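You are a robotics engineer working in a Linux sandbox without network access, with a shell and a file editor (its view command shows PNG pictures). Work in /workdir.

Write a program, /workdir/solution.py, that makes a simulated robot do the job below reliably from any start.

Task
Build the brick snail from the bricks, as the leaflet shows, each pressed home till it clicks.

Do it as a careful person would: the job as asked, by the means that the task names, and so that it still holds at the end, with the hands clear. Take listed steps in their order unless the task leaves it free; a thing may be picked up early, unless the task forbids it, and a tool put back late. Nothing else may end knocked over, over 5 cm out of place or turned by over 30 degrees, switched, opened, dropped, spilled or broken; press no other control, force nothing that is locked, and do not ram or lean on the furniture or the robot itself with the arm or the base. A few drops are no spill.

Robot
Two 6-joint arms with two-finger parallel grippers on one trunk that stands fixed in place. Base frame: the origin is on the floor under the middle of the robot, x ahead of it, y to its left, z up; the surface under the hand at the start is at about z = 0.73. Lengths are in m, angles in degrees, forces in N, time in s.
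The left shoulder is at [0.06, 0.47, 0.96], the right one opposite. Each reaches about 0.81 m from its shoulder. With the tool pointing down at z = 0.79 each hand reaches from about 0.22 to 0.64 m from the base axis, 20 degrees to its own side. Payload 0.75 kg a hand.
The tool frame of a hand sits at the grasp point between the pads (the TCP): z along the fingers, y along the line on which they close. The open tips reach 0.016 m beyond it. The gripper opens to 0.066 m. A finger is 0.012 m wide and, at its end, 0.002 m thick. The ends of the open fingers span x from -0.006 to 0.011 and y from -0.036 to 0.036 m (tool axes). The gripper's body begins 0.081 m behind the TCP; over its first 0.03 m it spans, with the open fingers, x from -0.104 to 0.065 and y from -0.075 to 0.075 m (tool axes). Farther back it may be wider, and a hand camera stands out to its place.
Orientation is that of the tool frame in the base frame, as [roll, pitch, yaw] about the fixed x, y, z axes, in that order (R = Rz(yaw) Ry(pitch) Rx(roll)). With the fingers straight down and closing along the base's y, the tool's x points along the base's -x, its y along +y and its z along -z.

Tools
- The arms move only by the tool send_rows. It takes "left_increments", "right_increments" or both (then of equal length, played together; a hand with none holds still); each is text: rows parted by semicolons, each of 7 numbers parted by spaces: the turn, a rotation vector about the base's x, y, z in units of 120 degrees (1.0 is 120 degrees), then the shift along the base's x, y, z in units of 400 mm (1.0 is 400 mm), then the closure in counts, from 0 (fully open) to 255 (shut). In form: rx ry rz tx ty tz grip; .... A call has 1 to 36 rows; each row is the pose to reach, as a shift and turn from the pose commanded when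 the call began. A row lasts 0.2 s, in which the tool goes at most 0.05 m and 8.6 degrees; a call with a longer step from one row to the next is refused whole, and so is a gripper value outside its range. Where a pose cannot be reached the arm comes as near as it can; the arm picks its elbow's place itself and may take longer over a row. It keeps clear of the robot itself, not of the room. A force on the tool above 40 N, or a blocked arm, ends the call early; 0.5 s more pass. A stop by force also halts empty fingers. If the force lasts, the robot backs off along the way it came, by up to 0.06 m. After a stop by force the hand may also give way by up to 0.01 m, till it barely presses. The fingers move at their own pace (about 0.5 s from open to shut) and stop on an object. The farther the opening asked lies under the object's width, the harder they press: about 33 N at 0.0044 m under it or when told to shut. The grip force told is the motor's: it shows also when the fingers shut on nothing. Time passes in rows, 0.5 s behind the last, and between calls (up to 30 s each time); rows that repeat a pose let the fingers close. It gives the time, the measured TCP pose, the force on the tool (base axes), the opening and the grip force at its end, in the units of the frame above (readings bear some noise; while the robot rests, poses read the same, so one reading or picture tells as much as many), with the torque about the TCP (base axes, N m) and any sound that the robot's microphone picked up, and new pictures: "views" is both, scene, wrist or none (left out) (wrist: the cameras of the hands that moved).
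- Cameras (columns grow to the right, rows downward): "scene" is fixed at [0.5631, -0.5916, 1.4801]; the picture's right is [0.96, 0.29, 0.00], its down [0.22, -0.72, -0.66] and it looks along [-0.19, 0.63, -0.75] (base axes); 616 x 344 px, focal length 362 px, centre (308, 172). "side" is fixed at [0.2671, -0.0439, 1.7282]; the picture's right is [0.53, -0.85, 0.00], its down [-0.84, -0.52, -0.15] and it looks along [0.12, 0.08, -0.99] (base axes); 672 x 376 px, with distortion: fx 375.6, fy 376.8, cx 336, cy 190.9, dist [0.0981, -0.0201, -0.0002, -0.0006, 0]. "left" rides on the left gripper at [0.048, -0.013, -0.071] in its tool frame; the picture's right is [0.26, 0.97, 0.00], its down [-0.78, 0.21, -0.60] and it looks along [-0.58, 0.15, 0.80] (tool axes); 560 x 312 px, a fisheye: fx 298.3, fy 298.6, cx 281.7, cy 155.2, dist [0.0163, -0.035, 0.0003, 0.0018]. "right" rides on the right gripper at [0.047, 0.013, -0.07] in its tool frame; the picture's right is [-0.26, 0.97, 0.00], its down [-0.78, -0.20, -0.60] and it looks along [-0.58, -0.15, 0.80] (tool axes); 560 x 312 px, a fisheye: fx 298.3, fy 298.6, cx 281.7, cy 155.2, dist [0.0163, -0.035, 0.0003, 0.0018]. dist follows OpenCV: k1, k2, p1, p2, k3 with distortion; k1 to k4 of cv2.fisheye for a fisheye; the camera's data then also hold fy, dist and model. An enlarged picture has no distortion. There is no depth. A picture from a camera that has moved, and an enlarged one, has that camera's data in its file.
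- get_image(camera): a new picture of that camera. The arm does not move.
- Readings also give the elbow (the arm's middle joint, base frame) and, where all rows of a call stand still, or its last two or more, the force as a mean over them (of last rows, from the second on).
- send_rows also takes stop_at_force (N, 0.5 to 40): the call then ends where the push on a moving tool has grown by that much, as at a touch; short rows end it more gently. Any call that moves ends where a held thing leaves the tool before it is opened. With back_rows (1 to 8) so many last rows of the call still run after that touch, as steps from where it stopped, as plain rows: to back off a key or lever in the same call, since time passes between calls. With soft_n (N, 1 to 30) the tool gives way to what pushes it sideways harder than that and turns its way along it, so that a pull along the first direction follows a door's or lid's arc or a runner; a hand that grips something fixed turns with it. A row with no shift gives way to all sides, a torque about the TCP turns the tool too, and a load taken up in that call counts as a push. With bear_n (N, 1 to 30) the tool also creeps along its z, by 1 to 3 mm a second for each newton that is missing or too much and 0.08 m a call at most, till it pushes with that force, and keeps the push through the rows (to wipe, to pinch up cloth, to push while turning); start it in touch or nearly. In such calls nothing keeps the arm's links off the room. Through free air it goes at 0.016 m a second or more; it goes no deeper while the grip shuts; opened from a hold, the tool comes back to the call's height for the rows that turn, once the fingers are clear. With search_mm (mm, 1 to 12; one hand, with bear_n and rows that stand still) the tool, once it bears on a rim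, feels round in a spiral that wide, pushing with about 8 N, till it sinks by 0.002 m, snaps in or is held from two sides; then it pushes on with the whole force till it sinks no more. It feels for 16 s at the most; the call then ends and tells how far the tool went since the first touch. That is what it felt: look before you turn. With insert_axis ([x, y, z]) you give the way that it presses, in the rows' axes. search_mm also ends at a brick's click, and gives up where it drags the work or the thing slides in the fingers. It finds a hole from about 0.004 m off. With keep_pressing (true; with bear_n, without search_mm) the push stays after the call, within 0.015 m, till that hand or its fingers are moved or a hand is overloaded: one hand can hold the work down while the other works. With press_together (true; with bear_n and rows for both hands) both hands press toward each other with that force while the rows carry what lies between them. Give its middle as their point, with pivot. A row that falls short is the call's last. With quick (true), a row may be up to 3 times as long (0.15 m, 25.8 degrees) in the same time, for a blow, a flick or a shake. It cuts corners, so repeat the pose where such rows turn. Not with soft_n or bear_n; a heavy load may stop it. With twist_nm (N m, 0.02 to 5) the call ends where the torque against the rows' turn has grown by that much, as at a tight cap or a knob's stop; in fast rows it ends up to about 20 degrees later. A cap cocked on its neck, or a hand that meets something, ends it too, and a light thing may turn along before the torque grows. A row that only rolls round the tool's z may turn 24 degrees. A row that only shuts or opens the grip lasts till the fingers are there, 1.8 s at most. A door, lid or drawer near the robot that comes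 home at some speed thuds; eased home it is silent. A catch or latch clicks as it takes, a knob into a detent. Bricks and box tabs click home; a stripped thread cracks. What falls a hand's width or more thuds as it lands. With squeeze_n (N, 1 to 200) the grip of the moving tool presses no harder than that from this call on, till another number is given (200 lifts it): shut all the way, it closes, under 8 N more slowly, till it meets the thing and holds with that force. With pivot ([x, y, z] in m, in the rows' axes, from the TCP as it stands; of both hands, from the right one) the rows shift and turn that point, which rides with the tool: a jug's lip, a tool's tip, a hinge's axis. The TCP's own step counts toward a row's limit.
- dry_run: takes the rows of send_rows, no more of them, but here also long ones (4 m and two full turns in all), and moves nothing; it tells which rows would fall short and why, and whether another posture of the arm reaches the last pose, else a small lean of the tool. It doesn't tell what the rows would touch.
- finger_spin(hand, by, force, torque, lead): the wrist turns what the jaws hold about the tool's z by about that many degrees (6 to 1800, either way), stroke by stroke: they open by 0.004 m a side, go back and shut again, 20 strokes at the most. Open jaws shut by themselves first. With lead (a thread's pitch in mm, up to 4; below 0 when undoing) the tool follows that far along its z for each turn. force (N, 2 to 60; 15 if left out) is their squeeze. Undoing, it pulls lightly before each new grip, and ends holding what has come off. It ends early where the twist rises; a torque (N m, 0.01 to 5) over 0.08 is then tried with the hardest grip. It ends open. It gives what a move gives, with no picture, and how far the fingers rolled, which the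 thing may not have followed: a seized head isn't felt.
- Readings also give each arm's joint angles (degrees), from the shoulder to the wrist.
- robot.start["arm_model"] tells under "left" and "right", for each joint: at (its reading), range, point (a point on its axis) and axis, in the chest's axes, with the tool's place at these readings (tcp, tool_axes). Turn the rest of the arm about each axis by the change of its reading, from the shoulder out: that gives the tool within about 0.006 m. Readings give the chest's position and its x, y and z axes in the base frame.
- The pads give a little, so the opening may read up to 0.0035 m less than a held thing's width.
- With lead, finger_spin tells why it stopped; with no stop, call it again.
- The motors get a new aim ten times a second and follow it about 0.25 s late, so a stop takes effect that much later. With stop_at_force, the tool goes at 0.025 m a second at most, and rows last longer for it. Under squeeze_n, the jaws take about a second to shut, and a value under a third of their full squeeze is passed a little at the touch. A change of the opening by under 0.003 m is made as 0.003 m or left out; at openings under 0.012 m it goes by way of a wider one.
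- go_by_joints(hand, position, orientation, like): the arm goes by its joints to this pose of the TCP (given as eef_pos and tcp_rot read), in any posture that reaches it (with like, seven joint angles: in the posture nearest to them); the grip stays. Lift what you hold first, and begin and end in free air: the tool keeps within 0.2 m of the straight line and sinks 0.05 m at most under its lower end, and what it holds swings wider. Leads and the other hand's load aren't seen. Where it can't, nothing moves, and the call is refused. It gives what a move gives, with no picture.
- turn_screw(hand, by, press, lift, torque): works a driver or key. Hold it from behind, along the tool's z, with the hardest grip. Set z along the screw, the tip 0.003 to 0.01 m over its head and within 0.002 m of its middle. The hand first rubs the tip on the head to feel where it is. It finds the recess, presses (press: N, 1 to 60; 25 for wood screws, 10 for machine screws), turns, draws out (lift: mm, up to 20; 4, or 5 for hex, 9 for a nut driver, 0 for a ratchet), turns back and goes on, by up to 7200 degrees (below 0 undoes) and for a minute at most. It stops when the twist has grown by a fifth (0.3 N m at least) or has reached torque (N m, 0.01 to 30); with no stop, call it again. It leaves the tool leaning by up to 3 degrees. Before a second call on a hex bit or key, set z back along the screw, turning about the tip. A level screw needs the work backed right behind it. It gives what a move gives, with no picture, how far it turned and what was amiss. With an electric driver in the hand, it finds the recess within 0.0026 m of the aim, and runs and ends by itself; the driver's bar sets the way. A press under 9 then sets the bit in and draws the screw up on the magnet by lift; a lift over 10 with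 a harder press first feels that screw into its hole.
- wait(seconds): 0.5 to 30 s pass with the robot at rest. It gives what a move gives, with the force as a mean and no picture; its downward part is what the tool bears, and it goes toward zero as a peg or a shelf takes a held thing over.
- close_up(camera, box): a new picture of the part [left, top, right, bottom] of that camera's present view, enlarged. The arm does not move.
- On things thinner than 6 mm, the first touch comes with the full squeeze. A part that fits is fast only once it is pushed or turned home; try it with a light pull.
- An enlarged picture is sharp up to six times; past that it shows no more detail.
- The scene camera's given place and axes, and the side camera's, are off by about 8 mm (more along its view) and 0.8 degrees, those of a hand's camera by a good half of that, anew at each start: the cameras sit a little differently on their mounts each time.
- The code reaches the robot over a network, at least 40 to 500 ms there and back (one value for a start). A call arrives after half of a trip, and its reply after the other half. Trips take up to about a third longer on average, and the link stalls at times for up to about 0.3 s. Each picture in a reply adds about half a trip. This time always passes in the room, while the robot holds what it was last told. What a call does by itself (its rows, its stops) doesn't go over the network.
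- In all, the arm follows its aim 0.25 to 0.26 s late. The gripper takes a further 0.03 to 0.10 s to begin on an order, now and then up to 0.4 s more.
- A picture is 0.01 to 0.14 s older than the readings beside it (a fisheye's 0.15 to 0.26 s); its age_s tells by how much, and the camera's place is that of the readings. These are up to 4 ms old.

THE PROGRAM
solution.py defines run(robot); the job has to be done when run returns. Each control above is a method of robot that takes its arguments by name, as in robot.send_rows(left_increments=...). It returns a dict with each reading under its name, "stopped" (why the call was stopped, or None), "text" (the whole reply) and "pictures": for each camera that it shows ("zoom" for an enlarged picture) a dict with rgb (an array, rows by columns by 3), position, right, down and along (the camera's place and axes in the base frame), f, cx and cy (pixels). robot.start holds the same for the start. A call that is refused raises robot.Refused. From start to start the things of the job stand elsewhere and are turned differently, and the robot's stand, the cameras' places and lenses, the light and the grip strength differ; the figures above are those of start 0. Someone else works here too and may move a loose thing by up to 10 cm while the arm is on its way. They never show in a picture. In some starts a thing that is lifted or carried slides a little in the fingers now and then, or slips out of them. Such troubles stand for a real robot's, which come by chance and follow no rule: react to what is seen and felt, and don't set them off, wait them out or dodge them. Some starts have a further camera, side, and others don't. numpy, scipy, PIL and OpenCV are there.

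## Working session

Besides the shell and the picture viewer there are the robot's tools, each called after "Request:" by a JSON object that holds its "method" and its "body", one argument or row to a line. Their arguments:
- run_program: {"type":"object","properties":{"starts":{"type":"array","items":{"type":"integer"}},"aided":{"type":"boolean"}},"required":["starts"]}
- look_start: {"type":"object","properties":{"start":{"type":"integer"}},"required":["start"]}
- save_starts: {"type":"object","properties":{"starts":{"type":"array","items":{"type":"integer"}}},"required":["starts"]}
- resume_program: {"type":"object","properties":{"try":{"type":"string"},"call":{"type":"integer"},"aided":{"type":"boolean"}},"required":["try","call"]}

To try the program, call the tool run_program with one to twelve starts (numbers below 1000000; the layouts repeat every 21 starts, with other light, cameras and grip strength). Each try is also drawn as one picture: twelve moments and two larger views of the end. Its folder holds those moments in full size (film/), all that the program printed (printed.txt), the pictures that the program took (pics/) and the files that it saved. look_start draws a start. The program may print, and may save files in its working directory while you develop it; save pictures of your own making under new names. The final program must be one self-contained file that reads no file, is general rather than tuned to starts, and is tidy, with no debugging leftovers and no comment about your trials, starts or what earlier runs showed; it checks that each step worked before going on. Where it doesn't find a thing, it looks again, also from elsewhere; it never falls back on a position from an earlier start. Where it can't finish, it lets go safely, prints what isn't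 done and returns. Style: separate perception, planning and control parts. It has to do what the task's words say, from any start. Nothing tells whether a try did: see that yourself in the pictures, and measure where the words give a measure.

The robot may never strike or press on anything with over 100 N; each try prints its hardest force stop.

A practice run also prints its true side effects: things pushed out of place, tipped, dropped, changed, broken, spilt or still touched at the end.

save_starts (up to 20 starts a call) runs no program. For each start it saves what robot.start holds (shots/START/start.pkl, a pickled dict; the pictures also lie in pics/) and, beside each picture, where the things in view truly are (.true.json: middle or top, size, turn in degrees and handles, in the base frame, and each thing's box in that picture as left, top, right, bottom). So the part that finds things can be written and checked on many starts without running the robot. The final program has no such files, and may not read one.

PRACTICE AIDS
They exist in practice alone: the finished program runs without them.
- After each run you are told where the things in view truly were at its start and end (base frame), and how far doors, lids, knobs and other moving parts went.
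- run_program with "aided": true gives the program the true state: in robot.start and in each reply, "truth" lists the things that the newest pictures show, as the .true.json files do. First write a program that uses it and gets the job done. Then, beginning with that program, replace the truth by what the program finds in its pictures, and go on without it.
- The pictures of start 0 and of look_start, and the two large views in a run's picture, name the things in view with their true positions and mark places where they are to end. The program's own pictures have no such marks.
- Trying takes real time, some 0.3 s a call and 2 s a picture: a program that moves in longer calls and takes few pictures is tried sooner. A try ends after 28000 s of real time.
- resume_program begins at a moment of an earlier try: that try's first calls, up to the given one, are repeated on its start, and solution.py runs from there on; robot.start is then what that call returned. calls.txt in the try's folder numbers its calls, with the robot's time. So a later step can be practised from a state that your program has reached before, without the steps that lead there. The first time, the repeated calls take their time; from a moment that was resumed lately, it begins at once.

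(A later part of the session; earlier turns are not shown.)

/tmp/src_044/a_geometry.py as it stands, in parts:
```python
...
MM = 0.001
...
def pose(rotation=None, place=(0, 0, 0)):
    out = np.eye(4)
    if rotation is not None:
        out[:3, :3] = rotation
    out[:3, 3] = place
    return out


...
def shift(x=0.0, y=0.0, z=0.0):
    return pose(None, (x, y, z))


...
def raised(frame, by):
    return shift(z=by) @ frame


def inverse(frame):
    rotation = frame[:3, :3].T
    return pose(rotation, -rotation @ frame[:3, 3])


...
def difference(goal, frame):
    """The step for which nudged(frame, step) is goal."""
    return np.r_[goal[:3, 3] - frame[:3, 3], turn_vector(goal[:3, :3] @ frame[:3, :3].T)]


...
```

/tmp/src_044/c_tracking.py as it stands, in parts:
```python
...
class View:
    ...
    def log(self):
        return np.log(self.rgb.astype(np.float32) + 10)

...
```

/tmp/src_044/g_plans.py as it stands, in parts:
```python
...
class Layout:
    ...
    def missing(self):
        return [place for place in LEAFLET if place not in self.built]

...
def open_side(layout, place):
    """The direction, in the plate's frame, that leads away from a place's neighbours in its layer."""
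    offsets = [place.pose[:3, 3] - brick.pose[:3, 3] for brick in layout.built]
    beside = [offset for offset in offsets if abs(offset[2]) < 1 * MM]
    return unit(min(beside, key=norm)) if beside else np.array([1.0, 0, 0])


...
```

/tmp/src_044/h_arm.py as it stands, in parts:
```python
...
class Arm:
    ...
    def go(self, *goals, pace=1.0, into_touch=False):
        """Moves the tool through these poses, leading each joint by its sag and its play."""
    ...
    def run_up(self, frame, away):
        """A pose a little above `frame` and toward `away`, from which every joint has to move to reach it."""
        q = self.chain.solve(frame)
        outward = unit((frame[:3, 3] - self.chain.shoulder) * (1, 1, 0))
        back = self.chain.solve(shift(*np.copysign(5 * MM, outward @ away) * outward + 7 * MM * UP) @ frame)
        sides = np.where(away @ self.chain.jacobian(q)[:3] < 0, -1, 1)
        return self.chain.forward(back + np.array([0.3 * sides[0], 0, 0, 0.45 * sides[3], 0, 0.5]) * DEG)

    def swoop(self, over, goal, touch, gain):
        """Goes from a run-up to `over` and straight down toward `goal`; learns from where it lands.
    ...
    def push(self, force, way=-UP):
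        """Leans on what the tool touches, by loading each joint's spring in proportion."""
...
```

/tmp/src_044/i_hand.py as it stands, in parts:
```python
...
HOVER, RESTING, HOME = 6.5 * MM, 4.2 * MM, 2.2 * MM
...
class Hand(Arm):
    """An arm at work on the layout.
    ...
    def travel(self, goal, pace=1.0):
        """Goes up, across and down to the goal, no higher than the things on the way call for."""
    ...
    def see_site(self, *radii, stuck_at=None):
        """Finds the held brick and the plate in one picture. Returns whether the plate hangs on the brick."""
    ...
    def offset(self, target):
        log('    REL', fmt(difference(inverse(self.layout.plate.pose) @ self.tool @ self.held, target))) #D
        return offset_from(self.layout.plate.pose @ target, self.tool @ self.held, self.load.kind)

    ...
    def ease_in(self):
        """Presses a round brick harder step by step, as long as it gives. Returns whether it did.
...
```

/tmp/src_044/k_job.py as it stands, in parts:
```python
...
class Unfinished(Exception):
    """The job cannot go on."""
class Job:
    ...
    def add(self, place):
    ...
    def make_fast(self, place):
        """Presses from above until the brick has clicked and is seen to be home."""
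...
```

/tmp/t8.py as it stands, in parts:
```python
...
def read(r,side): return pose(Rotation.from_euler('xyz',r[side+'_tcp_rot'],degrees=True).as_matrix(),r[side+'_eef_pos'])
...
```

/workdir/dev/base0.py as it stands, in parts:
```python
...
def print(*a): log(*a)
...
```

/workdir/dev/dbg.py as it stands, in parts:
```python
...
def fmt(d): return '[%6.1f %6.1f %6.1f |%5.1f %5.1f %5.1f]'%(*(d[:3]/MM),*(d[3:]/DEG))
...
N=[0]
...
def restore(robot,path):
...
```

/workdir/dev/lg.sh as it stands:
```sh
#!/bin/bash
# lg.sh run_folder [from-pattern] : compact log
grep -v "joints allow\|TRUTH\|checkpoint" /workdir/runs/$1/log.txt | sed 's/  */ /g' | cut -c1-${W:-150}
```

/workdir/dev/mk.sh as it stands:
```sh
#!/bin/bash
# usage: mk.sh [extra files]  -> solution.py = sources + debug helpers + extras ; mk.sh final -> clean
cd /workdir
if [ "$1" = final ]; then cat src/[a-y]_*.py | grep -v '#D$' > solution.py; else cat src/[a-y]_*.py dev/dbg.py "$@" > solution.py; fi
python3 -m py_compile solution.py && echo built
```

View /tmp/m.png

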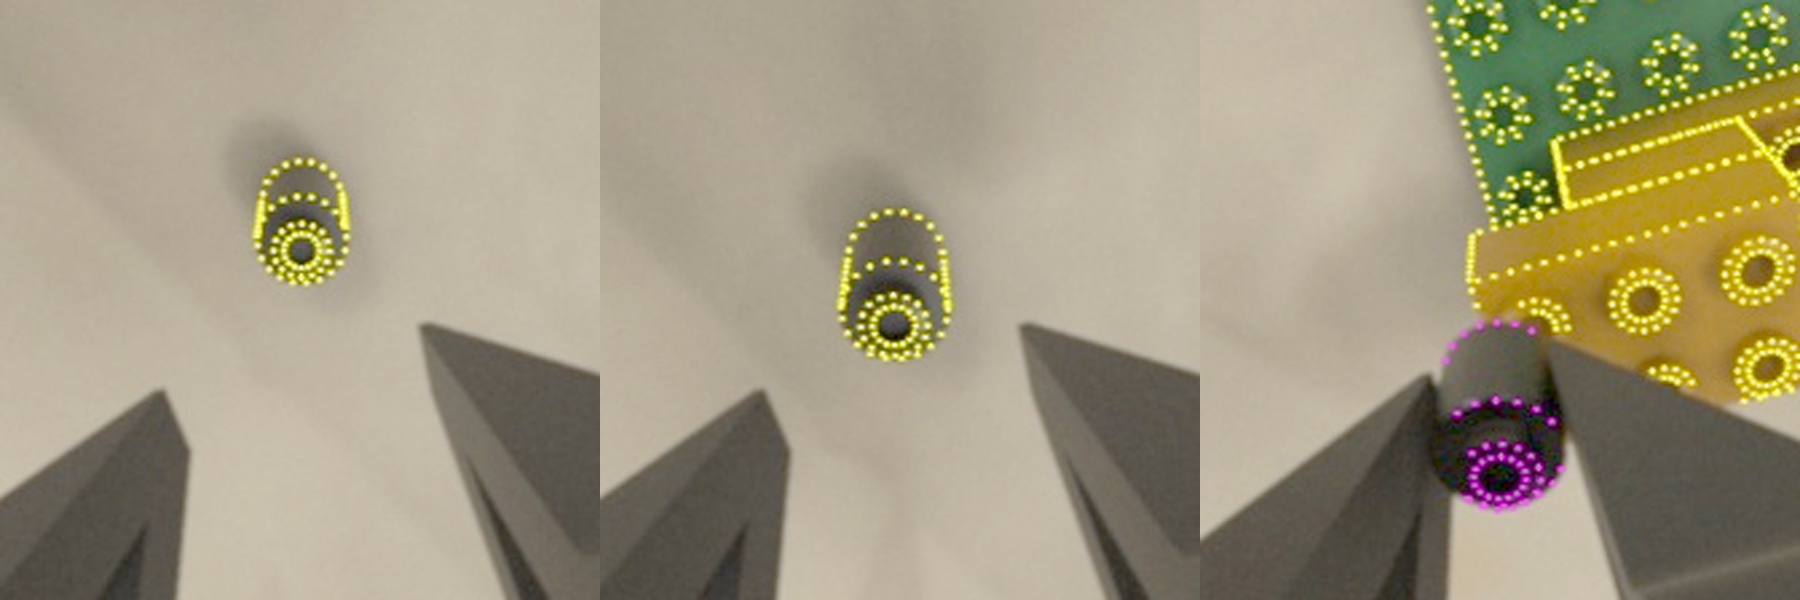

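```bash
cd /workdir/runs/044_start20; ls pics | grep png | sort -n | awk 'NR>125 && NR<175' | tr '\n' ' '; grep -c close_up calls.txt; grep close_up calls.txt | awk '{print NR,$0}' | grep " 62[46] \| 63[135] \| 643 "; cat pics/$(ls pics | grep json | sort -n | sed -n 150p)
```

```text
496_zoom.png 498_zoom.png 503_zoom.png 505_zoom.png 507_zoom.png 515_zoom.png 520_zoom.png 522_zoom.png 527_zoom.png 529_zoom.png 536_zoom.png 538_zoom.png 543_zoom.png 545_zoom.png 548_zoom.png 556_zoom.png 560_zoom.png 562_zoom.png 567_zoom.png 569_zoom.png 577_zoom.png 581_zoom.png 582_zoom.png 583_zoom.png 584_zoom.png 585_zoom.png 586_zoom.png 587_zoom.png 588_zoom.png 589_zoom.png 590_zoom.png 594_zoom.png 597_zoom.png 602_zoom.png 604_zoom.png 606_zoom.png 614_zoom.png 619_zoom.png 621_zoom.png 631_zoom.png 639_zoom.png 642_zoom.png 646_zoom.png 648_zoom.png 654_zoom.png 656_zoom.png 662_zoom.png 664_zoom.png 669_zoom.png 368
172 624 1288.9 s close_up
173 626 1291.0 s close_up
174 631 1297.9 s close_up
175 633 1303.0 s close_up
176 635 1305.4 s close_up
177 643 1317.4 s close_up
{"position": [0.1712, -0.1334, 1.7406], "right": [0.3853, -0.9228, 0.0], "down": [-0.9025, -0.3768, -0.2087], "along": [0.1926, 0.0804, -0.978], "f": 1514.6, "cx": 850.5, "cy": 392.2, "age_s": 0.106}
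```

```bash
cd /workdir/runs/044_start20; python3 - <<'E'
import cv2,numpy as np,glob,os
fs=sorted(glob.glob('pics/*.png'),key=lambda f:int(os.path.basename(f).split('_')[0]))
fs=[f for f in fs if 'zoom' in f];print(len(fs))
ims=[]
for n in (173,174,176,177):
    print(fs[n-1]);im=cv2.imread(fs[n-1])
    h,w=im.shape[:2]
    c=im[int(h*.42):int(h*.68),int(w*.37):int(w*.63)]
    c=np.clip((c/255.)**0.45*255,0,255).astype(np.uint8)
    ims.append(cv2.resize(c,(450,450),interpolation=cv2.INTER_CUBIC))
cv2.imwrite('/tmp/m.png',np.hstack(ims))
E
```

```text
368
pics/680_zoom.png
pics/685_zoom.png
pics/690_zoom.png
pics/698_zoom.png
```

View /tmp/m.png

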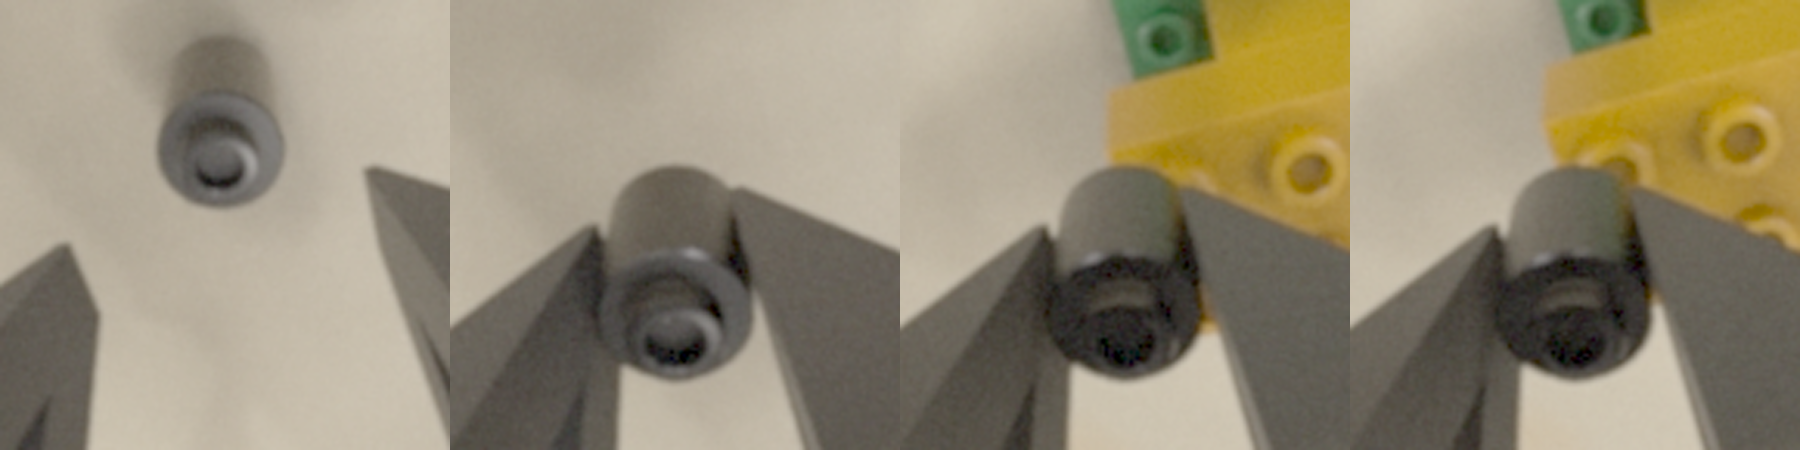

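```bash
cd /workdir; cat > dev/st_round.py <<'E'
import glob,re,sys,numpy as np
np.set_printoptions(precision=1,suppress=True,linewidth=220)
for d in sorted(sum((glob.glob('runs/%s_*'%p) for p in sys.argv[1:]),[])):
    try: L=open(d+'/log.txt').read().splitlines()
    except: continue
    cur=None;rel=[];hs=[]
    for l in L:
        s=l.strip()
        if s.startswith('====='): cur=s[6:]
        if s.startswith('PICK'): rel=[];hs=[]
        if cur!='black round': continue
        if s.startswith('held'): hs.append(float(s.split()[1]))
        if s.startswith('REL ['):
            rel.append([float(x) for x in re.findall(r'-?\d+\.\d',s)][:3])
        if rel and (s.startswith('SET ') or s.startswith('SETBACK')):
            r=np.array(rel);ok=s.startswith('SET ')
            f=r[:-1] if ok else r
            print(d[5:],'OK ' if ok else 'BAD',len(r),'last',r[-1],'miss z med %.1f min %.1f'%(np.median(f[:,2]),f[:,2].min()) if len(f) else '','held %.2f'%np.median(hs), 'near misses',[tuple(x[:2]) for x in f.tolist() if np.hypot(*x[:2])<.8][:6])
            rel=[]
E
python3 dev/st_round.py 03[4-9] 04[0-4] | cut -c1-210
```

```text
034_start13 OK  1 last [-0.2  1.   3. ]  held 0.60 near misses []
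034_start13 OK  1 last [0.5 0.4 2.5]  held 0.61 near misses []
034_start14 OK  2 last [ 0.7 -0.5  2.9] miss z med 3.0 min 3.0 held 0.58 near misses []
034_start14 OK  1 last [-0.4 -0.3  2.7]  held 0.63 near misses []
034_start15 OK  4 last [ 0.4  1.1 -1. ] miss z med 3.3 min 3.2 held 0.58 near misses [(-0.4, -0.5)]
034_start15 OK  3 last [-0.1 -0.1  3.2] miss z med 3.5 min 3.2 held 0.56 near misses []
034_start17 OK  1 last [-0.2 -1.1  3.2]  held 0.62 near misses []
034_start17 OK  1 last [-0.1 -1.   2.3]  held 0.62 near misses []
034_start18 OK  2 last [0.2 0.1 2.4] miss z med 3.2 min 3.2 held 0.60 near misses [(-0.3, 0.4)]
034_start18 OK  1 last [-0.1  0.1  2.6]  held 0.62 near misses []
034_start4 OK  1 last [-0.2  0.9  2.9]  held 0.65 near misses []
034_start4 OK  1 last [-0.6  0.7  2.5]  held 0.68 near misses []
037_start12 BAD 2 last [-0.1  1.1  3.7] miss z med 3.7 min 3.7 held 0.63 near misses []
037_start12 OK  2 last [-0.8  1.2  0.4] miss z med 4.5 min 4.5 held 0.65 near misses []
037_start12 OK  1 last [0.8 0.5 5.1]  held 0.59 near misses []
037_start13 OK  1 last [-0.2  0.6  2.9]  held 0.60 near misses []
037_start8 OK  4 last [ 0.6 -0.5  3.8] miss z med 3.7 min 3.6 held 0.61 near misses [(-0.4, 0.6)]
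038_start108 OK  1 last [ 0.7 -0.8  2.9]  held 0.56 near misses []
038_start108 OK  1 last [ 1.  -1.8  2.1]  held 0.53 near misses []
038_start111 OK  7 last [0.7 0.4 2.5] miss z med 3.0 min 2.5 held 0.56 near misses [(-0.3, 0.2), (-0.3, 0.0)]
038_start111 OK  3 last [-0.1 -0.5  3.3] miss z med 4.6 min 4.2 held 0.56 near misses []
038_start115 OK  9 last [ 0.6 -0.1  3. ] miss z med 3.2 min 2.9 held 0.56 near misses [(0.0, -0.4)]
038_start115 OK  5 last [0.4 0.1 2.7] miss z med 2.8 min 2.6 held 0.58 near misses [(-0.5, 0.5), (-0.6, 0.4)]
038_start116 OK  2 last [-0.8  0.1  0.4] miss z med 3.6 min 3.6 held 0.61 near misses []
038_start116 OK  1 last [ 0.4 -0.1  3.6]  held 0.58 near misses []
038_start124 OK  3 last [ 0.2 -0.5  3.4] miss z med 3.2 min 3.1 held 0.60 near misses [(-0.1, -0.4)]
038_start124 OK  2 last [-0.5 -0.4  2.9] miss z med 3.2 min 3.2 held 0.64 near misses []
038_start14 OK  3 last [ 0.  -0.4  2.2] miss z med 2.5 min 2.4 held 0.62 near misses [(0.1, -0.2)]
038_start14 OK  1 last [-0.1 -1.1  3.4]  held 0.58 near misses []
038_start16 OK  1 last [0.1 1.2 3.1]  held 0.57 near misses []
038_start16 OK  1 last [0.1 0.8 2.6]  held 0.59 near misses []
038_start20 OK  4 last [0.6 0.4 2.5] miss z med 3.4 min 2.3 held 0.51 near misses []
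038_start20 OK  2 last [ 0.7 -0.5  1.8] miss z med 1.9 min 1.9 held 0.54 near misses [(0.0, 0.7)]
039_start211 OK  5 last [ 0.6 -0.4  3.1] miss z med 3.3 min 3.1 held 0.58 near misses [(-0.7, -0.3), (0.4, -0.0)]
039_start211 OK  1 last [0.3 0.1 2.5]  held 0.63 near misses []
039_start212 OK  2 last [-0.1 -0.3  3.4] miss z med 3.5 min 3.5 held 0.67 near misses []
039_start212 OK  2 last [0.3 0.1 3.4] miss z med 3.5 min 3.5 held 0.69 near misses []
039_start215 OK  14 last [ 0.7 -0.3  2.3] miss z med 2.8 min 2.5 held 0.58 near misses [(0.0, 0.7), (0.1, -0.1), (0.5, 0.2), (0.2, -0.2), (-0.6, 0.4), (-0.4, -0.6)]
039_start215 OK  1 last [1.  0.9 2.3]  held 0.56 near misses []
039_start222 BAD 13 last [ 0.2 -0.3  2.2] miss z med 2.5 min 2.2 held 0.62 near misses [(0.1, -0.5), (0.2, 0.2), (0.6, -0.1), (-0.6, -0.4), (0.2, -0.3)]
039_start222 OK  4 last [0.6 0.  2.2] miss z med 3.0 min 2.4 held 0.64 near misses []
039_start222 OK  6 last [ 0.  -0.8  2.6] miss z med 2.2 min 1.9 held 0.59 near misses [(-0.5, -0.6), (-0.2, 0.1), (0.1, -0.2), (0.3, -0.0)]
039_start223 BAD 1 last [0.8 0.3 2.9] miss z med 2.9 min 2.9 held 0.55 near misses []
039_start223 OK  2 last [-0.2 -0.1  2.2] miss z med 3.0 min 3.0 held 0.59 near misses []
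039_start223 OK  3 last [0.3 0.7 4.3] miss z med 4.8 min 4.7 held 0.61 near misses []
039_start229 OK  1 last [-0.3 -0.3  3.1]  held 0.65 near misses []
039_start229 OK  1 last [ 0.6 -0.8  3.2]  held 0.62 near misses []
042_start5 OK  2 last [0.2 0.6 2.8] miss z med 3.8 min 3.8 held 0.60 near misses []
042_start5 OK  1 last [0.2 0.8 2.8]  held 0.64 near misses []
042_start8 OK  2 last [-0.7 -0.2  2.9] miss z med 4.1 min 4.1 held 0.59 near misses []
042_start8 OK  4 last [-0.3  0.4  3.2] miss z med 4.0 min 3.8 held 0.59 near misses []
044_start12 OK  2 last [0.2 0.1 3.5] miss z med 5.3 min 5.3 held 0.65 near misses []
044_start12 OK  1 last [-0.3 -0.7  2.3]  held 0.60 near misses []
044_start13 OK  3 last [ 0.  -0.5  2.3] miss z med 3.3 min 3.2 held 0.62 near misses []
044_start18 OK  2 last [0.3 0.6 2.8] miss z med 4.1 min 4.1 held 0.60 near misses []
044_start18 OK  2 last [-0.2  0.8  3.6] miss z med 2.6 min 2.6 held 0.58 near misses []
044_start20 BAD 23 last [-0.4  0.5  2.5] miss z med 2.6 min 2.0 held 0.50 near misses [(-0.6, 0.1), (0.5, 0.5), (-0.5, 0.0), (0.6, -0.3), (0.2, -0.5), (0.1, -0.3)]
044_start20 BAD 5 last [ 0.4 -0.7  2. ] miss z med 2.8 min 2.0 held 0.54 near misses [(0.7, -0.0)]
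044_start20 BAD 4 last [0.3 0.5 3.8] miss z med 3.2 min 3.1 held 0.57 near misses [(0.2, 0.2), (0.3, 0.5)]
044_start20 BAD 23 last [-0.9  0.4  3.6] miss z med 3.1 min 2.1 held 0.53 near misses [(-0.4, 0.0), (-0.1, -0.2), (0.7, 0.1), (-0.3, 0.5)]
044_start20 BAD 2 last [-1.2  0.8  2.6] miss z med 3.0 min 2.6 held 0.53 near misses []
044_start20 BAD 25 last [-0.4  0.9  3. ] miss z med 3.3 min 1.9 held 0.56 near misses [(0.0, 0.3), (0.1, -0.2), (0.3, -0.2), (-0.7, -0.3), (0.3, -0.5), (0.7, -0.2)]
044_start20 BAD 8 last [0.7 0.3 2.3] miss z med 2.5 min 1.9 held 0.54 near misses [(0.2, 0.1), (0.4, -0.0), (0.7, 0.3)]
```

```bash
cd /workdir; for r in 038_start20 039_start215; do echo $r; W=170 dev/lg.sh $r | awk '/===== black round/{f=1} f' | grep "REL \|push\|SET\|SOUND\|PICK\|shut" | cut -c1-130 | sed 's/sync \[[^]]*\]//' | awk '/SET /{for(i=(n>17?n-17:1);i<=n;i++)print a[i];print;n=0;next}{a[++n]=$0}'; done
```

```text
038_start20
 push 4.4 [3.21, 0.0, 12.9]  xyz [ 397.585 -258.244 823.506] w 0.0141
 push 5.6000000000000005 [3.44, -1.08, 13.52]  xyz [ 397.51 -258.345 823.522] w 0.0141
 push 0 [-1.61, -0.86, -0.64]  xyz [ 396.898 -258.917 823.719] w 0.0141
 REL [ 0.1 0.9 3.4 | 0.1 0.1 0.1]
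 push 2.0 [2.69, 0.97, 4.93]  xyz [ 395.542 -259.583 823.456] w 0.0141
 push 3.2 [2.75, 0.03, 11.25]  xyz [ 395.769 -259.782 823.373] w 0.0141
 push 4.4 [1.37, -1.52, 12.77]  xyz [ 395.794 -259.783 823.39 ] w 0.0141
 push 5.6000000000000005 [1.66, -1.95, 12.56]  xyz [ 395.809 -259.87 823.404] w 0.0141
 push 0 [-0.78, -0.65, -0.07]  xyz [ 395.289 -260.346 823.196] w 0.0141
 REL [ -1.4 0.1 3.5 | 0.3 0.1 0.1]
 REL [ 0.6 0.4 2.5 | -0.2 -0.2 0.1]
 push 2.0 [0.08, -0.28, 2.87]  xyz [ 396.846 -260.926 822.422] w 0.0141
 push 3.2 [2.01, 1.09, 5.45]  xyz [ 396.749 -260.93 822.123] w 0.0141
 push 4.4 [1.89, -0.32, 5.81]  xyz [ 396.176 -260.526 821.846] w 0.0141
 push 5.6000000000000005 [2.25, 0.03, 6.03]  xyz [ 394.319 -260.105 820.187] w 0.0141
 SOUND heard: click
 push 6.800000000000001 [3.27, -0.46, 11.25]  xyz [ 393.343 -259.996 819.208] w 0.0141
 push 0 [1.71, 1.11, -1.89]  xyz [ 392.436 -260.661 819.111] w 0.0141
 SET black round attempts 4 heard: click
 push 0 [4.49, 2.96, -0.7]  xyz [ 392.634 -260.672 819.106] w 0.0141
 shut 0.0144 32.8
PICK black round [ 0.315 -0.003] 0.09 0.0316
 shut 0.0144 33.4
 REL [ 0.0 0.7 1.9 | 0.0 -0.2 -0.2]
 push 2.0 [2.42, 0.18, 8.59]  xyz [ 409.709 -262.617 825.046] w 0.0144
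 push 3.2 [2.75, 0.4, 11.01]  xyz [ 409.81 -262.517 825.047] w 0.0144
 push 4.4 [1.74, -1.06, 11.14]  xyz [ 409.835 -262.506 825.069] w 0.0144
 push 5.6000000000000005 [3.94, -1.27, 12.26]  xyz [ 409.735 -262.507 824.969] w 0.0144
 push 0 [2.35, 0.98, 0.1]  xyz [ 409.746 -262.608 824.977] w 0.0144
 REL [ 0.7 -0.5 1.8 | -0.2 -0.1 0.2]
 push 2.0 [0.84, -0.18, 4.05]  xyz [ 406.303 -263.33 824.047] w 0.0144
 push 3.2 [2.61, 0.2, 5.51]  xyz [ 406.22 -263.356 822.956] w 0.0144
 SOUND heard: click
 push 4.4 [1.54, -0.92, 6.25]  xyz [ 405.253 -262.648 821.09 ] w 0.0144
 push 0 [1.19, 0.42, -0.06]  xyz [ 405.266 -262.649 821.099] w 0.0144
 SET black round attempts 2 heard: click
039_start215
 push 2.0 [4.34, 1.91, 8.41]  xyz [ 423.017 -206.807 824.77 ] w 0.0145
 push 3.2 [5.26, 1.98, 11.65]  xyz [ 423.132 -206.74 824.646] w 0.0145
 push 4.4 [3.61, -0.06, 12.89]  xyz [ 423.081 -206.8 824.665] w 0.0145
 push 5.6000000000000005 [3.63, -0.78, 12.03]  xyz [ 423.082 -206.847 824.704] w 0.0145
 push 0 [-0.39, -0.5, -0.45]  xyz [ 422.36 -207.298 825.026] w 0.0145
 REL [ -0.6 -0.4 2.5 | 0.0 0.1 0.5]
 push 2.0 [3.63, 2.3, 7.71]  xyz [ 422.715 -207.149 824.421] w 0.0145
 push 3.2 [4.43, 1.54, 11.61]  xyz [ 422.729 -207.028 824.436] w 0.0145
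 push 4.4 [5.75, 1.74, 12.66]  xyz [ 422.764 -207.064 824.402] w 0.0145
 push 5.6000000000000005 [3.0, -1.0, 12.75]  xyz [ 422.765 -207.016 824.339] w 0.0145
 push 0 [-0.65, 0.21, -0.44]  xyz [ 422.24 -207.567 824.662] w 0.0145
 REL [ -0.2 1.5 3.6 | 0.1 -0.0 -0.0]
 REL [ 0.7 -0.3 2.3 | -0.0 -0.3 0.0]
 push 2.0 [3.08, 1.85, 5.38]  xyz [ 422.045 -208.215 823.282] w 0.0145
 push 3.2 [3.53, 1.0, 5.54]  xyz [ 420.378 -208.326 821.747] w 0.0145
 SOUND heard: click
 push 4.4 [2.67, -0.39, 8.03]  xyz [ 418.637 -207.669 820.465] w 0.0145
 push 0 [-0.05, -0.1, -0.83]  xyz [ 418.215 -208.125 820.688] w 0.0145
 SET black round attempts 14 heard: click
 push 0 [0.56, 0.67, -1.74]  xyz [ 418.204 -208.096 820.712] w 0.0145
 shut 0.0145 33.1
PICK black round [ 0.316 -0.004] 0.06 0.0316
 shut 0.0145 32.8
 REL [ 1.0 0.9 2.3 | 0.1 -0.1 0.3]
 push 2.0 [0.79, -0.56, 3.09]  xyz [ 433.7 -204.447 823.042] w 0.0145
 push 3.2 [2.9, 0.64, 6.27]  xyz [ 433.121 -204.109 822.376] w 0.0145
 SOUND heard: click
 push 4.4 [0.93, -1.46, 6.56]  xyz [ 431.475 -203.219 820.039] w 0.0145
 push 0 [0.09, -0.18, -0.68]  xyz [ 431.581 -203.394 820.152] w 0.0145
 SET black round attempts 1 heard: click
```

```bash
cd /workdir; ls dev; grep -l restore dev/*.py; cat $(grep -l restore dev/e_*.py | tail -1) | head -30; cat > dev/st_other.py <<'E'
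import glob,re,sys,numpy as np
from collections import defaultdict
Z=defaultdict(list)
for d in sorted(sum((glob.glob('runs/%s_*'%p) for p in sys.argv[1:]),[])):
    try: L=[l.strip() for l in open(d+'/log.txt')]
    except: continue
    cur=None;last=None
    for s in L:
        if s.startswith('====='): cur=s[6:].split(' ',1)[1]
        if s.startswith('REL ['):
            r=[float(x) for x in re.findall(r'-?\d+\.\d',s)][:3]
            Z[cur,'vision' if last else 'swoop'].append(r)
        if s.startswith('push') : last=True
        if s.startswith('go'): last=False
for k,v in sorted(Z.items()):
    v=np.array(v);print(k,len(v),np.percentile(v[:,2],[5,15,25,50,75,90]).round(1))
E
python3 dev/st_other.py 03[4-9] 04[0-4]
```

```text
aid.py
base0.py
base1.py
dbg.py
e_body.py
e_coll.py
e_drop.py
e_fing.py
e_fric.py
e_fric2.py
e_id.py
e_lock.py
e_look.py
e_noside.py
e_pull.py
e_r3.py
e_rep.py
e_round.py
e_round2.py
e_shape.py
e_snap.py
e_survey.py
e_tiles.py
layouts.pkl
lg.sh
lib.py
mk.sh
mont.py
plot.py
simplan.py
slides.py
st_round.py
stat.py
stats.py
sub.py
t_arm.py
t_body.py
t_box.py
t_det.py
t_glare.py
t_gr.py
t_litter.py
t_look.py
t_look2.py
t_miss.py
t_stray.py
t_topple.py
tiles.py
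dev/dbg.py
dev/e_pull.py
dev/e_r3.py
dev/e_round2.py
LEAFLET[:]=[LEAFLET[k] for k in (0,5,11,12,13)]
def tr(robot): 
    T=robot.get_image(camera='side')['truth'];log('   TRUE',[(t['name'][:18],t['centre'],t.get('tilt')) for t in T if t['centre'][2]>.76 and 'stick' not in t['name'] or 'plate' in t['name']])
def run(robot):
    job=restore(robot,12,'/workdir/runs/019_start12/ck_0181.2.pkl');layout=job.layout
    for place in LEAFLET[3:]:
        self=job.fetch(place);kind=ROUND
        target, away = seatings(self.chain, layout, place, inverse(self.held))[0], layout.plate.pose[:3, :3] @ open_side(layout, place)
        def tool_at(height): return layout.plate.pose @ raised(target, height) @ inverse(self.held)
        def offset(tag):
            log('    REL',tag, fmt(difference(inverse(layout.plate.pose) @ self.tool @ self.held, target)))
            return offset_from(layout.plate.pose @ target, self.tool @ self.held, kind)
        self.travel(raised(self.run_up(tool_at(6.5 * MM), away), 27 * MM));self.see_site(28 * MM)
        lift=[];self.sounds=''
        for k in range(14):
            d=shift(*[(2.5*MM,0),(-2.5*MM,0),(0,2.5*MM),(0,-2.5*MM)][k]) if k<4 and place is LEAFLET[3] else np.eye(4)
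            self.go(*lift, self.run_up(d@tool_at(6.5 * MM), away), pace=0.4);self.see_site(6 * MM)
            self.swoop(d@tool_at(6.5 * MM), d@tool_at(2.5 * MM), .4);offset('read')
            self.see_site(5*MM);side,h=offset('seen')
            if side<1.2*MM:
                for f in (2,3,4,5):
                    if self.sounds: break
                    self.push(f);offset('read');self.see_site(5*MM);offset('seen')
                tr(robot)
            if self.sounds: break
            lift = [raised(self.tool, 6 * MM)]
        self.let_go();layout.built.append(place);tr(robot)
    log(self.give.terms)
('2x2 brick', 'swoop') 172 [3.  3.2 3.4 3.9 4.3 4.6]
('2x2 brick', 'vision') 11 [3.9 4.  4.1 4.2 4.4 4.5]
('2x2 slope', 'swoop') 207 [2.3 2.9 3.2 3.5 3.9 4.3]
('2x2 slope', 'vision') 41 [3.6 3.7 3.8 4.  4.2 4.3]
('2x3 brick', 'swoop') 164 [3.2 3.5 3.6 3.8 4.2 4.5]
('2x3 brick', 'vision') 10 [4.  4.  4.1 4.2 4.2 4.2]
('2x4 brick', 'swoop') 216 [3.3 3.5 3.6 4.1 4.4 4.7]
('2x4 brick', 'vision') 49 [2.3 3.9 4.  4.1 4.2 4.3]
('round', 'swoop') 240 [2.1 2.3 2.5 3.  3.5 3.9]
```

```bash
cd /workdir; grep -n "checkpoint" runs/044_start20/log.txt | tail -9; ls runs/044_start20/ck_* | tail -9; cat dev/lg.sh
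```

```text
803:  checkpoint 1070.6
840:  checkpoint 1142.8
874:  checkpoint 1200.7
1194:  checkpoint 1607.8
1298:  checkpoint 1763.5
1396:  checkpoint 1913.5
1678:  checkpoint 2259.4
1753:  checkpoint 2380.7
2066:  checkpoint 2761.8
runs/044_start20/ck_1070.6.pkl
runs/044_start20/ck_1142.8.pkl
runs/044_start20/ck_1200.7.pkl
runs/044_start20/ck_1607.8.pkl
runs/044_start20/ck_1763.5.pkl
runs/044_start20/ck_1913.5.pkl
runs/044_start20/ck_2259.4.pkl
runs/044_start20/ck_2380.7.pkl
runs/044_start20/ck_2761.8.pkl
#!/bin/bash
# lg.sh run_folder [from-pattern] : compact log
grep -v "joints allow\|TRUTH\|checkpoint" /workdir/runs/$1/log.txt | sed 's/  */ /g' | cut -c1-${W:-150}
```

```bash
cd /workdir; awk '$2>1600 && $2<1612' runs/044_start20/calls.txt; cat > dev/e_r4.py <<'E'

CK='/workdir/runs/044_start20/ck_1607.8.pkl';POP=True
_look=Hand.look;LAST=[None]
def look(self):
    LAST[0]=_look(self);return LAST[0]
Hand.look=look
def dump(self,tag,target):
    v=LAST[0];P=inverse(v.frame)@self.layout.plate.pose
    pickle.dump(dict(rgb=v.rgb,f=v.focal,centre=v.centre,frame=v.frame,blocked=v.blocked,mount=self.mount,held=self.held,plate=P,target=target,opening=self.opening,tag=tag),open('rv_%03d_%s.pkl'%(N[0],tag),'wb'))
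    log('    VIS',tag,fmt(difference(inverse(self.layout.plate.pose) @ self.tool @ self.held, target)),'held',self.held[:3,3]/MM,self.held[:3,2],'cam',(inverse(P@target))[:3,3]/MM)
def find_studs(self, place, target):
    layout = self.layout
    away = layout.plate.pose[:3, :3] @ open_side(layout, place);aim=np.zeros(2)
    def tool_at(height): return layout.plate.pose @ shift(*aim) @ raised(target, height) @ inverse(self.held)
    self.travel(raised(self.run_up(tool_at(HOVER), away), 27 * MM));self.see_site(28 * MM)
    touched=None
    for attempt,aim in enumerate(MM*np.array([(0,0),(1.3,1.3),(1.3,-1.3),(-1.3,-1.3),(-1.3,1.3),(0,2),(0,-2),(2,0),(-2,0)]*3)):
        self.go(*[] if touched is None else [raised(touched, 7 * MM)], self.run_up(tool_at(HOVER), away), pace=0.4)
        self.see_site(6*MM,28*MM);dump(self,'hover',target)
        self.swoop(tool_at(HOVER), tool_at(2.2 * MM), tool_at(RESTING), max(0.6 - 0.1 * attempt, 0.35))
        self.offset(target);self.push(2);self.push(3);self.offset(target)
        self.see_site(6*MM,28*MM);dump(self,'touch',target)
        if self.offset(target)[1]<1.8*MM or self.sounds:
            self.ease_in();self.see_site(6*MM,28*MM);dump(self,'seat' if 'click' in self.sounds else 'pushed',target)
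        if self.sounds: return
        touched=self.tool
    raise Unfinished('no')
Hand.find_studs=find_studs
def run(robot):
    job=restore(robot,CK);job.hands[0].popped=POP
    try:
        while job.layout.missing():
            job.add(job.layout.missing()[0]);job.make_fast(job.fresh)
    except (Setback,Unfinished) as e: log('END',e)
E
dev/mk.sh dev/e_r4.py
```

```text
821 1604.1 s send_rows
822 1607.8 s send_rows
823 1608.0 s close_up
824 1608.3 s close_up
825 1608.6 s close_up
826 1608.9 s close_up
827 1609.2 s close_up
828 1609.5 s close_up
829 1609.8 s close_up
830 1610.0 s close_up
831 1610.3 s close_up
832 1610.6 s close_up
built
```

Request:
{"method": "resume_program", "body": {
  "try": "044_start20",
  "call": 822
}}

```text
start 20: the program ran to its end; ended at 1760 s after 90 calls; force stops 0; side effects: snail is still touched; picture: runs/045_start20/film.png
truly, at the start (base frame, m): green base plate middle [0.466, -0.117, 0.735], turned 83.0 degrees; yellow two-by-two sloped brick middle [0.304, -0.28, 0.742], turned -87.0 degrees; yellow two-by-four brick middle [0.257, -0.038, 0.742], turned -165.0 degrees; yellow two-by-four brick middle [0.422, 0.02, 0.742], turned 179.0 degrees; red two-by-three brick middle [0.369, 0.146, 0.742], turned 78.0 degrees; white two-by-three brick middle [0.394, -0.398, 0.742], turned -96.0 degrees; yellow two-by-two brick middle [0.31, 0.083, 0.742], turned -7.0 degrees; white two-by-two brick middle [0.541, 0.058, 0.742], turned -156.0 degrees; blue two-by-four brick middle [0.409, -0.333, 0.742], turned -14.0 degrees; red two-by-two sloped brick middle [0.336, -0.096, 0.742], turned 127.0 degrees; white two-by-two brick middle [0.311, -0.158, 0.742], turned 127.0 degrees; red two-by-two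 sloped brick middle [0.241, 0.029, 0.742], turned -85.0 degrees; yellow two-by-three brick middle [0.288, 0.282, 0.742], turned -21.0 degrees; black round brick middle [0.421, 0.064, 0.742], turned 13.0 degrees; black round brick middle [0.491, 0.181, 0.742], turned -164.0 degrees; sticker middle [0.381, 0.325, 0.805], turned -90.0 degrees
truly, at the end (base frame, m): green base plate middle [0.417, -0.164, 0.735], turned 81.0 degrees; yellow two-by-two sloped brick middle [0.427, -0.1, 0.748], turned 81.0 degrees; yellow two-by-four brick middle [0.41, -0.211, 0.748], turned -99.0 degrees; yellow two-by-four brick middle [0.419, -0.148, 0.748], turned 81.0 degrees; red two-by-three brick middle [0.423, -0.124, 0.767], turned 81.0 degrees; white two-by-three brick middle [0.416, -0.171, 0.767], turned -99.0 degrees; yellow two-by-two brick middle [0.407, -0.227, 0.767], turned 81.0 degrees; white two-by-two brick middle [0.419, -0.148, 0.806], turned -99.0 degrees; blue two-by-four brick middle [0.417, -0.164, 0.787], turned 81.0 degrees; red two-by-two sloped brick middle [0.424, -0.116, 0.806], turned 81.0 degrees; white two-by-two brick middle [0.424, -0.116, 0.787], turned 171.0 degrees; red two-by-two sloped brick middle [0.415, -0.179, 0.806], turned -98.0 degrees; yellow two-by-three brick middle [0.406, -0.235, 0.787], turned -99.0 degrees; black round brick middle [0.396, -0.25, 0.806], turned 10.0 degrees; black round brick middle [0.411, -0.252, 0.806], turned 80.0 degrees; sticker middle [0.381, 0.325, 0.805], turned -90.0 degrees
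truly, parts that move: gift box front wall turns from 90 (shut) to 0 (open) degrees: 0 at the start, 0 to 0 on the way, 0 at the end
```

```bash
cd /workdir; W=200 dev/lg.sh 045_start20 | grep "REL \|VIS\|push\|SET\|SOUND\|PICK\|shut\|held \|END\|MEND\|misfit" | sed 's/sync \[[^]]*\]//'
```

```text
 misfit yellow 2x3 brick 0.73 n285 [ 0.1 0.0 0.5 | 0.2 0.6 -0.3]
 SOUND heard: click
 push 0 [-0.43, -0.36, -0.66]  xyz [ 416.551 -225.448 815.486] w 0.014
 MEND yellow 2x3 brick heard: click
PICK black round [ 0.298 -0.116] 0.09 0.0316
 shut 0.0144 32.9
 held 0.64 n51 [ -1.1 -0.8 -0.1 | 0.4 1.0 -0.0]
 held 0.54 n51 [ 0.1 0.0 -0.1 | -0.2 0.3 0.0]
 held 0.49 n51 [ 0.1 0.0 0.0 | -0.2 0.4 0.0]
 VIS hover [ 5.9 -2.1 14.2 | -0.2 -0.0 -0.8] held [-0.977 -0.778 28.335] [-0.028 0. -1. ] cam [-36.534 -43.229 114.555]
 REL [ -0.6 0.9 2.2 | 0.2 -0.1 -0.0]
 push 2 [3.38, 2.7, 8.42]  xyz [ 406.401 -247.143 824.049] w 0.0144
 push 3 [0.5, 0.43, 8.26]  xyz [ 406.301 -247.243 824.048] w 0.0144
 REL [ -0.1 0.6 1.7 | 0.2 -0.1 0.1]
 held 0.49 n51 [ 0.3 -0.0 -0.3 | 0.4 0.5 -0.0]
 VIS touch [ -0.1 0.2 1.9 | -0.3 -0.5 0.1] held [-0.627 -0.805 28.016] [-0.036 0.007 -0.999] cam [-40.427 -39.04 101.497]
 REL [ -0.1 0.2 1.9 | -0.3 -0.5 0.1]
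 held 0.51 n51 [ -0.4 -0.0 0.3 | -0.2 -0.6 -0.0]
 VIS hover [ 6.4 1.2 13.8 | 0.8 -0.0 -0.5] held [-0.998 -0.823 28.334] [-0.027 0.004 -1. ] cam [-35.005 -42.309 113.28 ]
 REL [ 1.5 1.3 1.7 | 0.0 -0.1 -0.0]
 push 2 [3.26, 2.4, 5.1]  xyz [ 406.182 -248.828 822.486] w 0.0144
 push 3 [0.97, 0.18, 4.82]  xyz [ 405.685 -249.418 820.994] w 0.0144
 REL [ 1.8 -0.1 -1.4 | -0.3 -0.0 0.0]
 held 0.50 n51 [ 0.4 0.1 -0.6 | 0.1 0.4 0.0]
 VIS touch [ 0.6 0.8 -0.9 | -0.6 -0.1 0.6] held [-0.566 -0.747 27.774] [-0.034 0.005 -0.999] cam [-38.074 -38.819 99.07 ]
 REL [ 0.6 0.8 -0.9 | -0.6 -0.1 0.6]
 SOUND heard: click
 push 2.0 [3.07, 1.37, 5.12]  xyz [ 404.668 -249.069 820.141] w 0.0144
 push 0 [0.06, 0.5, -1.07]  xyz [ 404.983 -249.455 820.155] w 0.0144
 held 0.53 n51 [ -0.1 -0.0 0.0 | 0.2 -0.3 -0.0]
 VIS seat [ 0.6 0.9 -1.9 | -0.6 0.1 0.8] held [-0.678 -0.765 27.792] [-0.03 0.008 -1. ] cam [-37.357 -38.816 98.369]
 push 0 [2.02, 1.17, -0.41]  xyz [ 405.078 -249.417 820.07 ] w 0.0144
 misfit black round 0.58 n77 [ -0.0 0.1 0.2 | 1.3 0.6 0.0]
 shut 0.0144 33.3
 held 0.58 n48 [ -0.2 0.2 -0.2 | 0.1 0.9 0.0]
 held 0.59 n51 [ -0.1 0.1 0.3 | -0.5 0.1 0.0]
PICK black round [ 0.317 -0.006] 0.09 0.0316
 shut 0.0141 33.4
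 held 0.62 n50 [ -0.6 -0.8 0.2 | 0.3 1.1 0.0]
 held 0.52 n50 [ -0.1 -0.1 0.2 | 0.3 0.5 -0.0]
 held 0.52 n50 [ 0.0 -0.0 0.1 | -0.1 0.5 0.0]
 VIS hover [ 0.1 6.1 13.5 | -0.5 -0.2 -0.7] held [-2.689 -0.88 27.558] [-0.031 0.009 -0.999] cam [ -2.075 -51.275 113.269]
 REL [ 0.6 -0.0 2.2 | 0.2 0.2 -0.2]
 push 2 [0.89, 0.45, 1.78]  xyz [ 416.19 -251.915 822.317] w 0.0144
 push 3 [0.65, 0.11, 4.47]  xyz [ 415.885 -252.308 821.615] w 0.0144
 REL [ 1.8 -1.4 -0.0 | -0.1 -0.0 -0.3]
 held 0.39 n51 [ -0.7 0.2 0.6 | -0.9 -0.8 0.0]
 VIS touch [ 0.6 2.2 -0.4 | 0.7 0.8 0.8] held [-3.379 -0.704 28.146] [-0.016 -0.006 -1. ] cam [ 1.624 -56.162 99.531]
 REL [ 0.6 2.2 -0.4 | 0.7 0.8 0.8]
 push 2.0 [-2.18, -1.78, 4.14]  xyz [ 414.409 -252.708 820.453] w 0.0144
 push 3.2 [3.09, 0.32, 5.1]  xyz [ 413.829 -251.995 819.774] w 0.0144
 SOUND heard: click
 push 4.4 [0.35, -1.79, 7.22]  xyz [ 413.262 -251.784 818.903] w 0.0144
 push 0 [-2.07, -0.9, -1.25]  xyz [ 412.636 -252.068 819.189] w 0.0144
 held 0.41 n51 [ 5.9 0.0 -5.7 | 1.8 7.0 -0.2]
END the black round does not lie right in the hand
```

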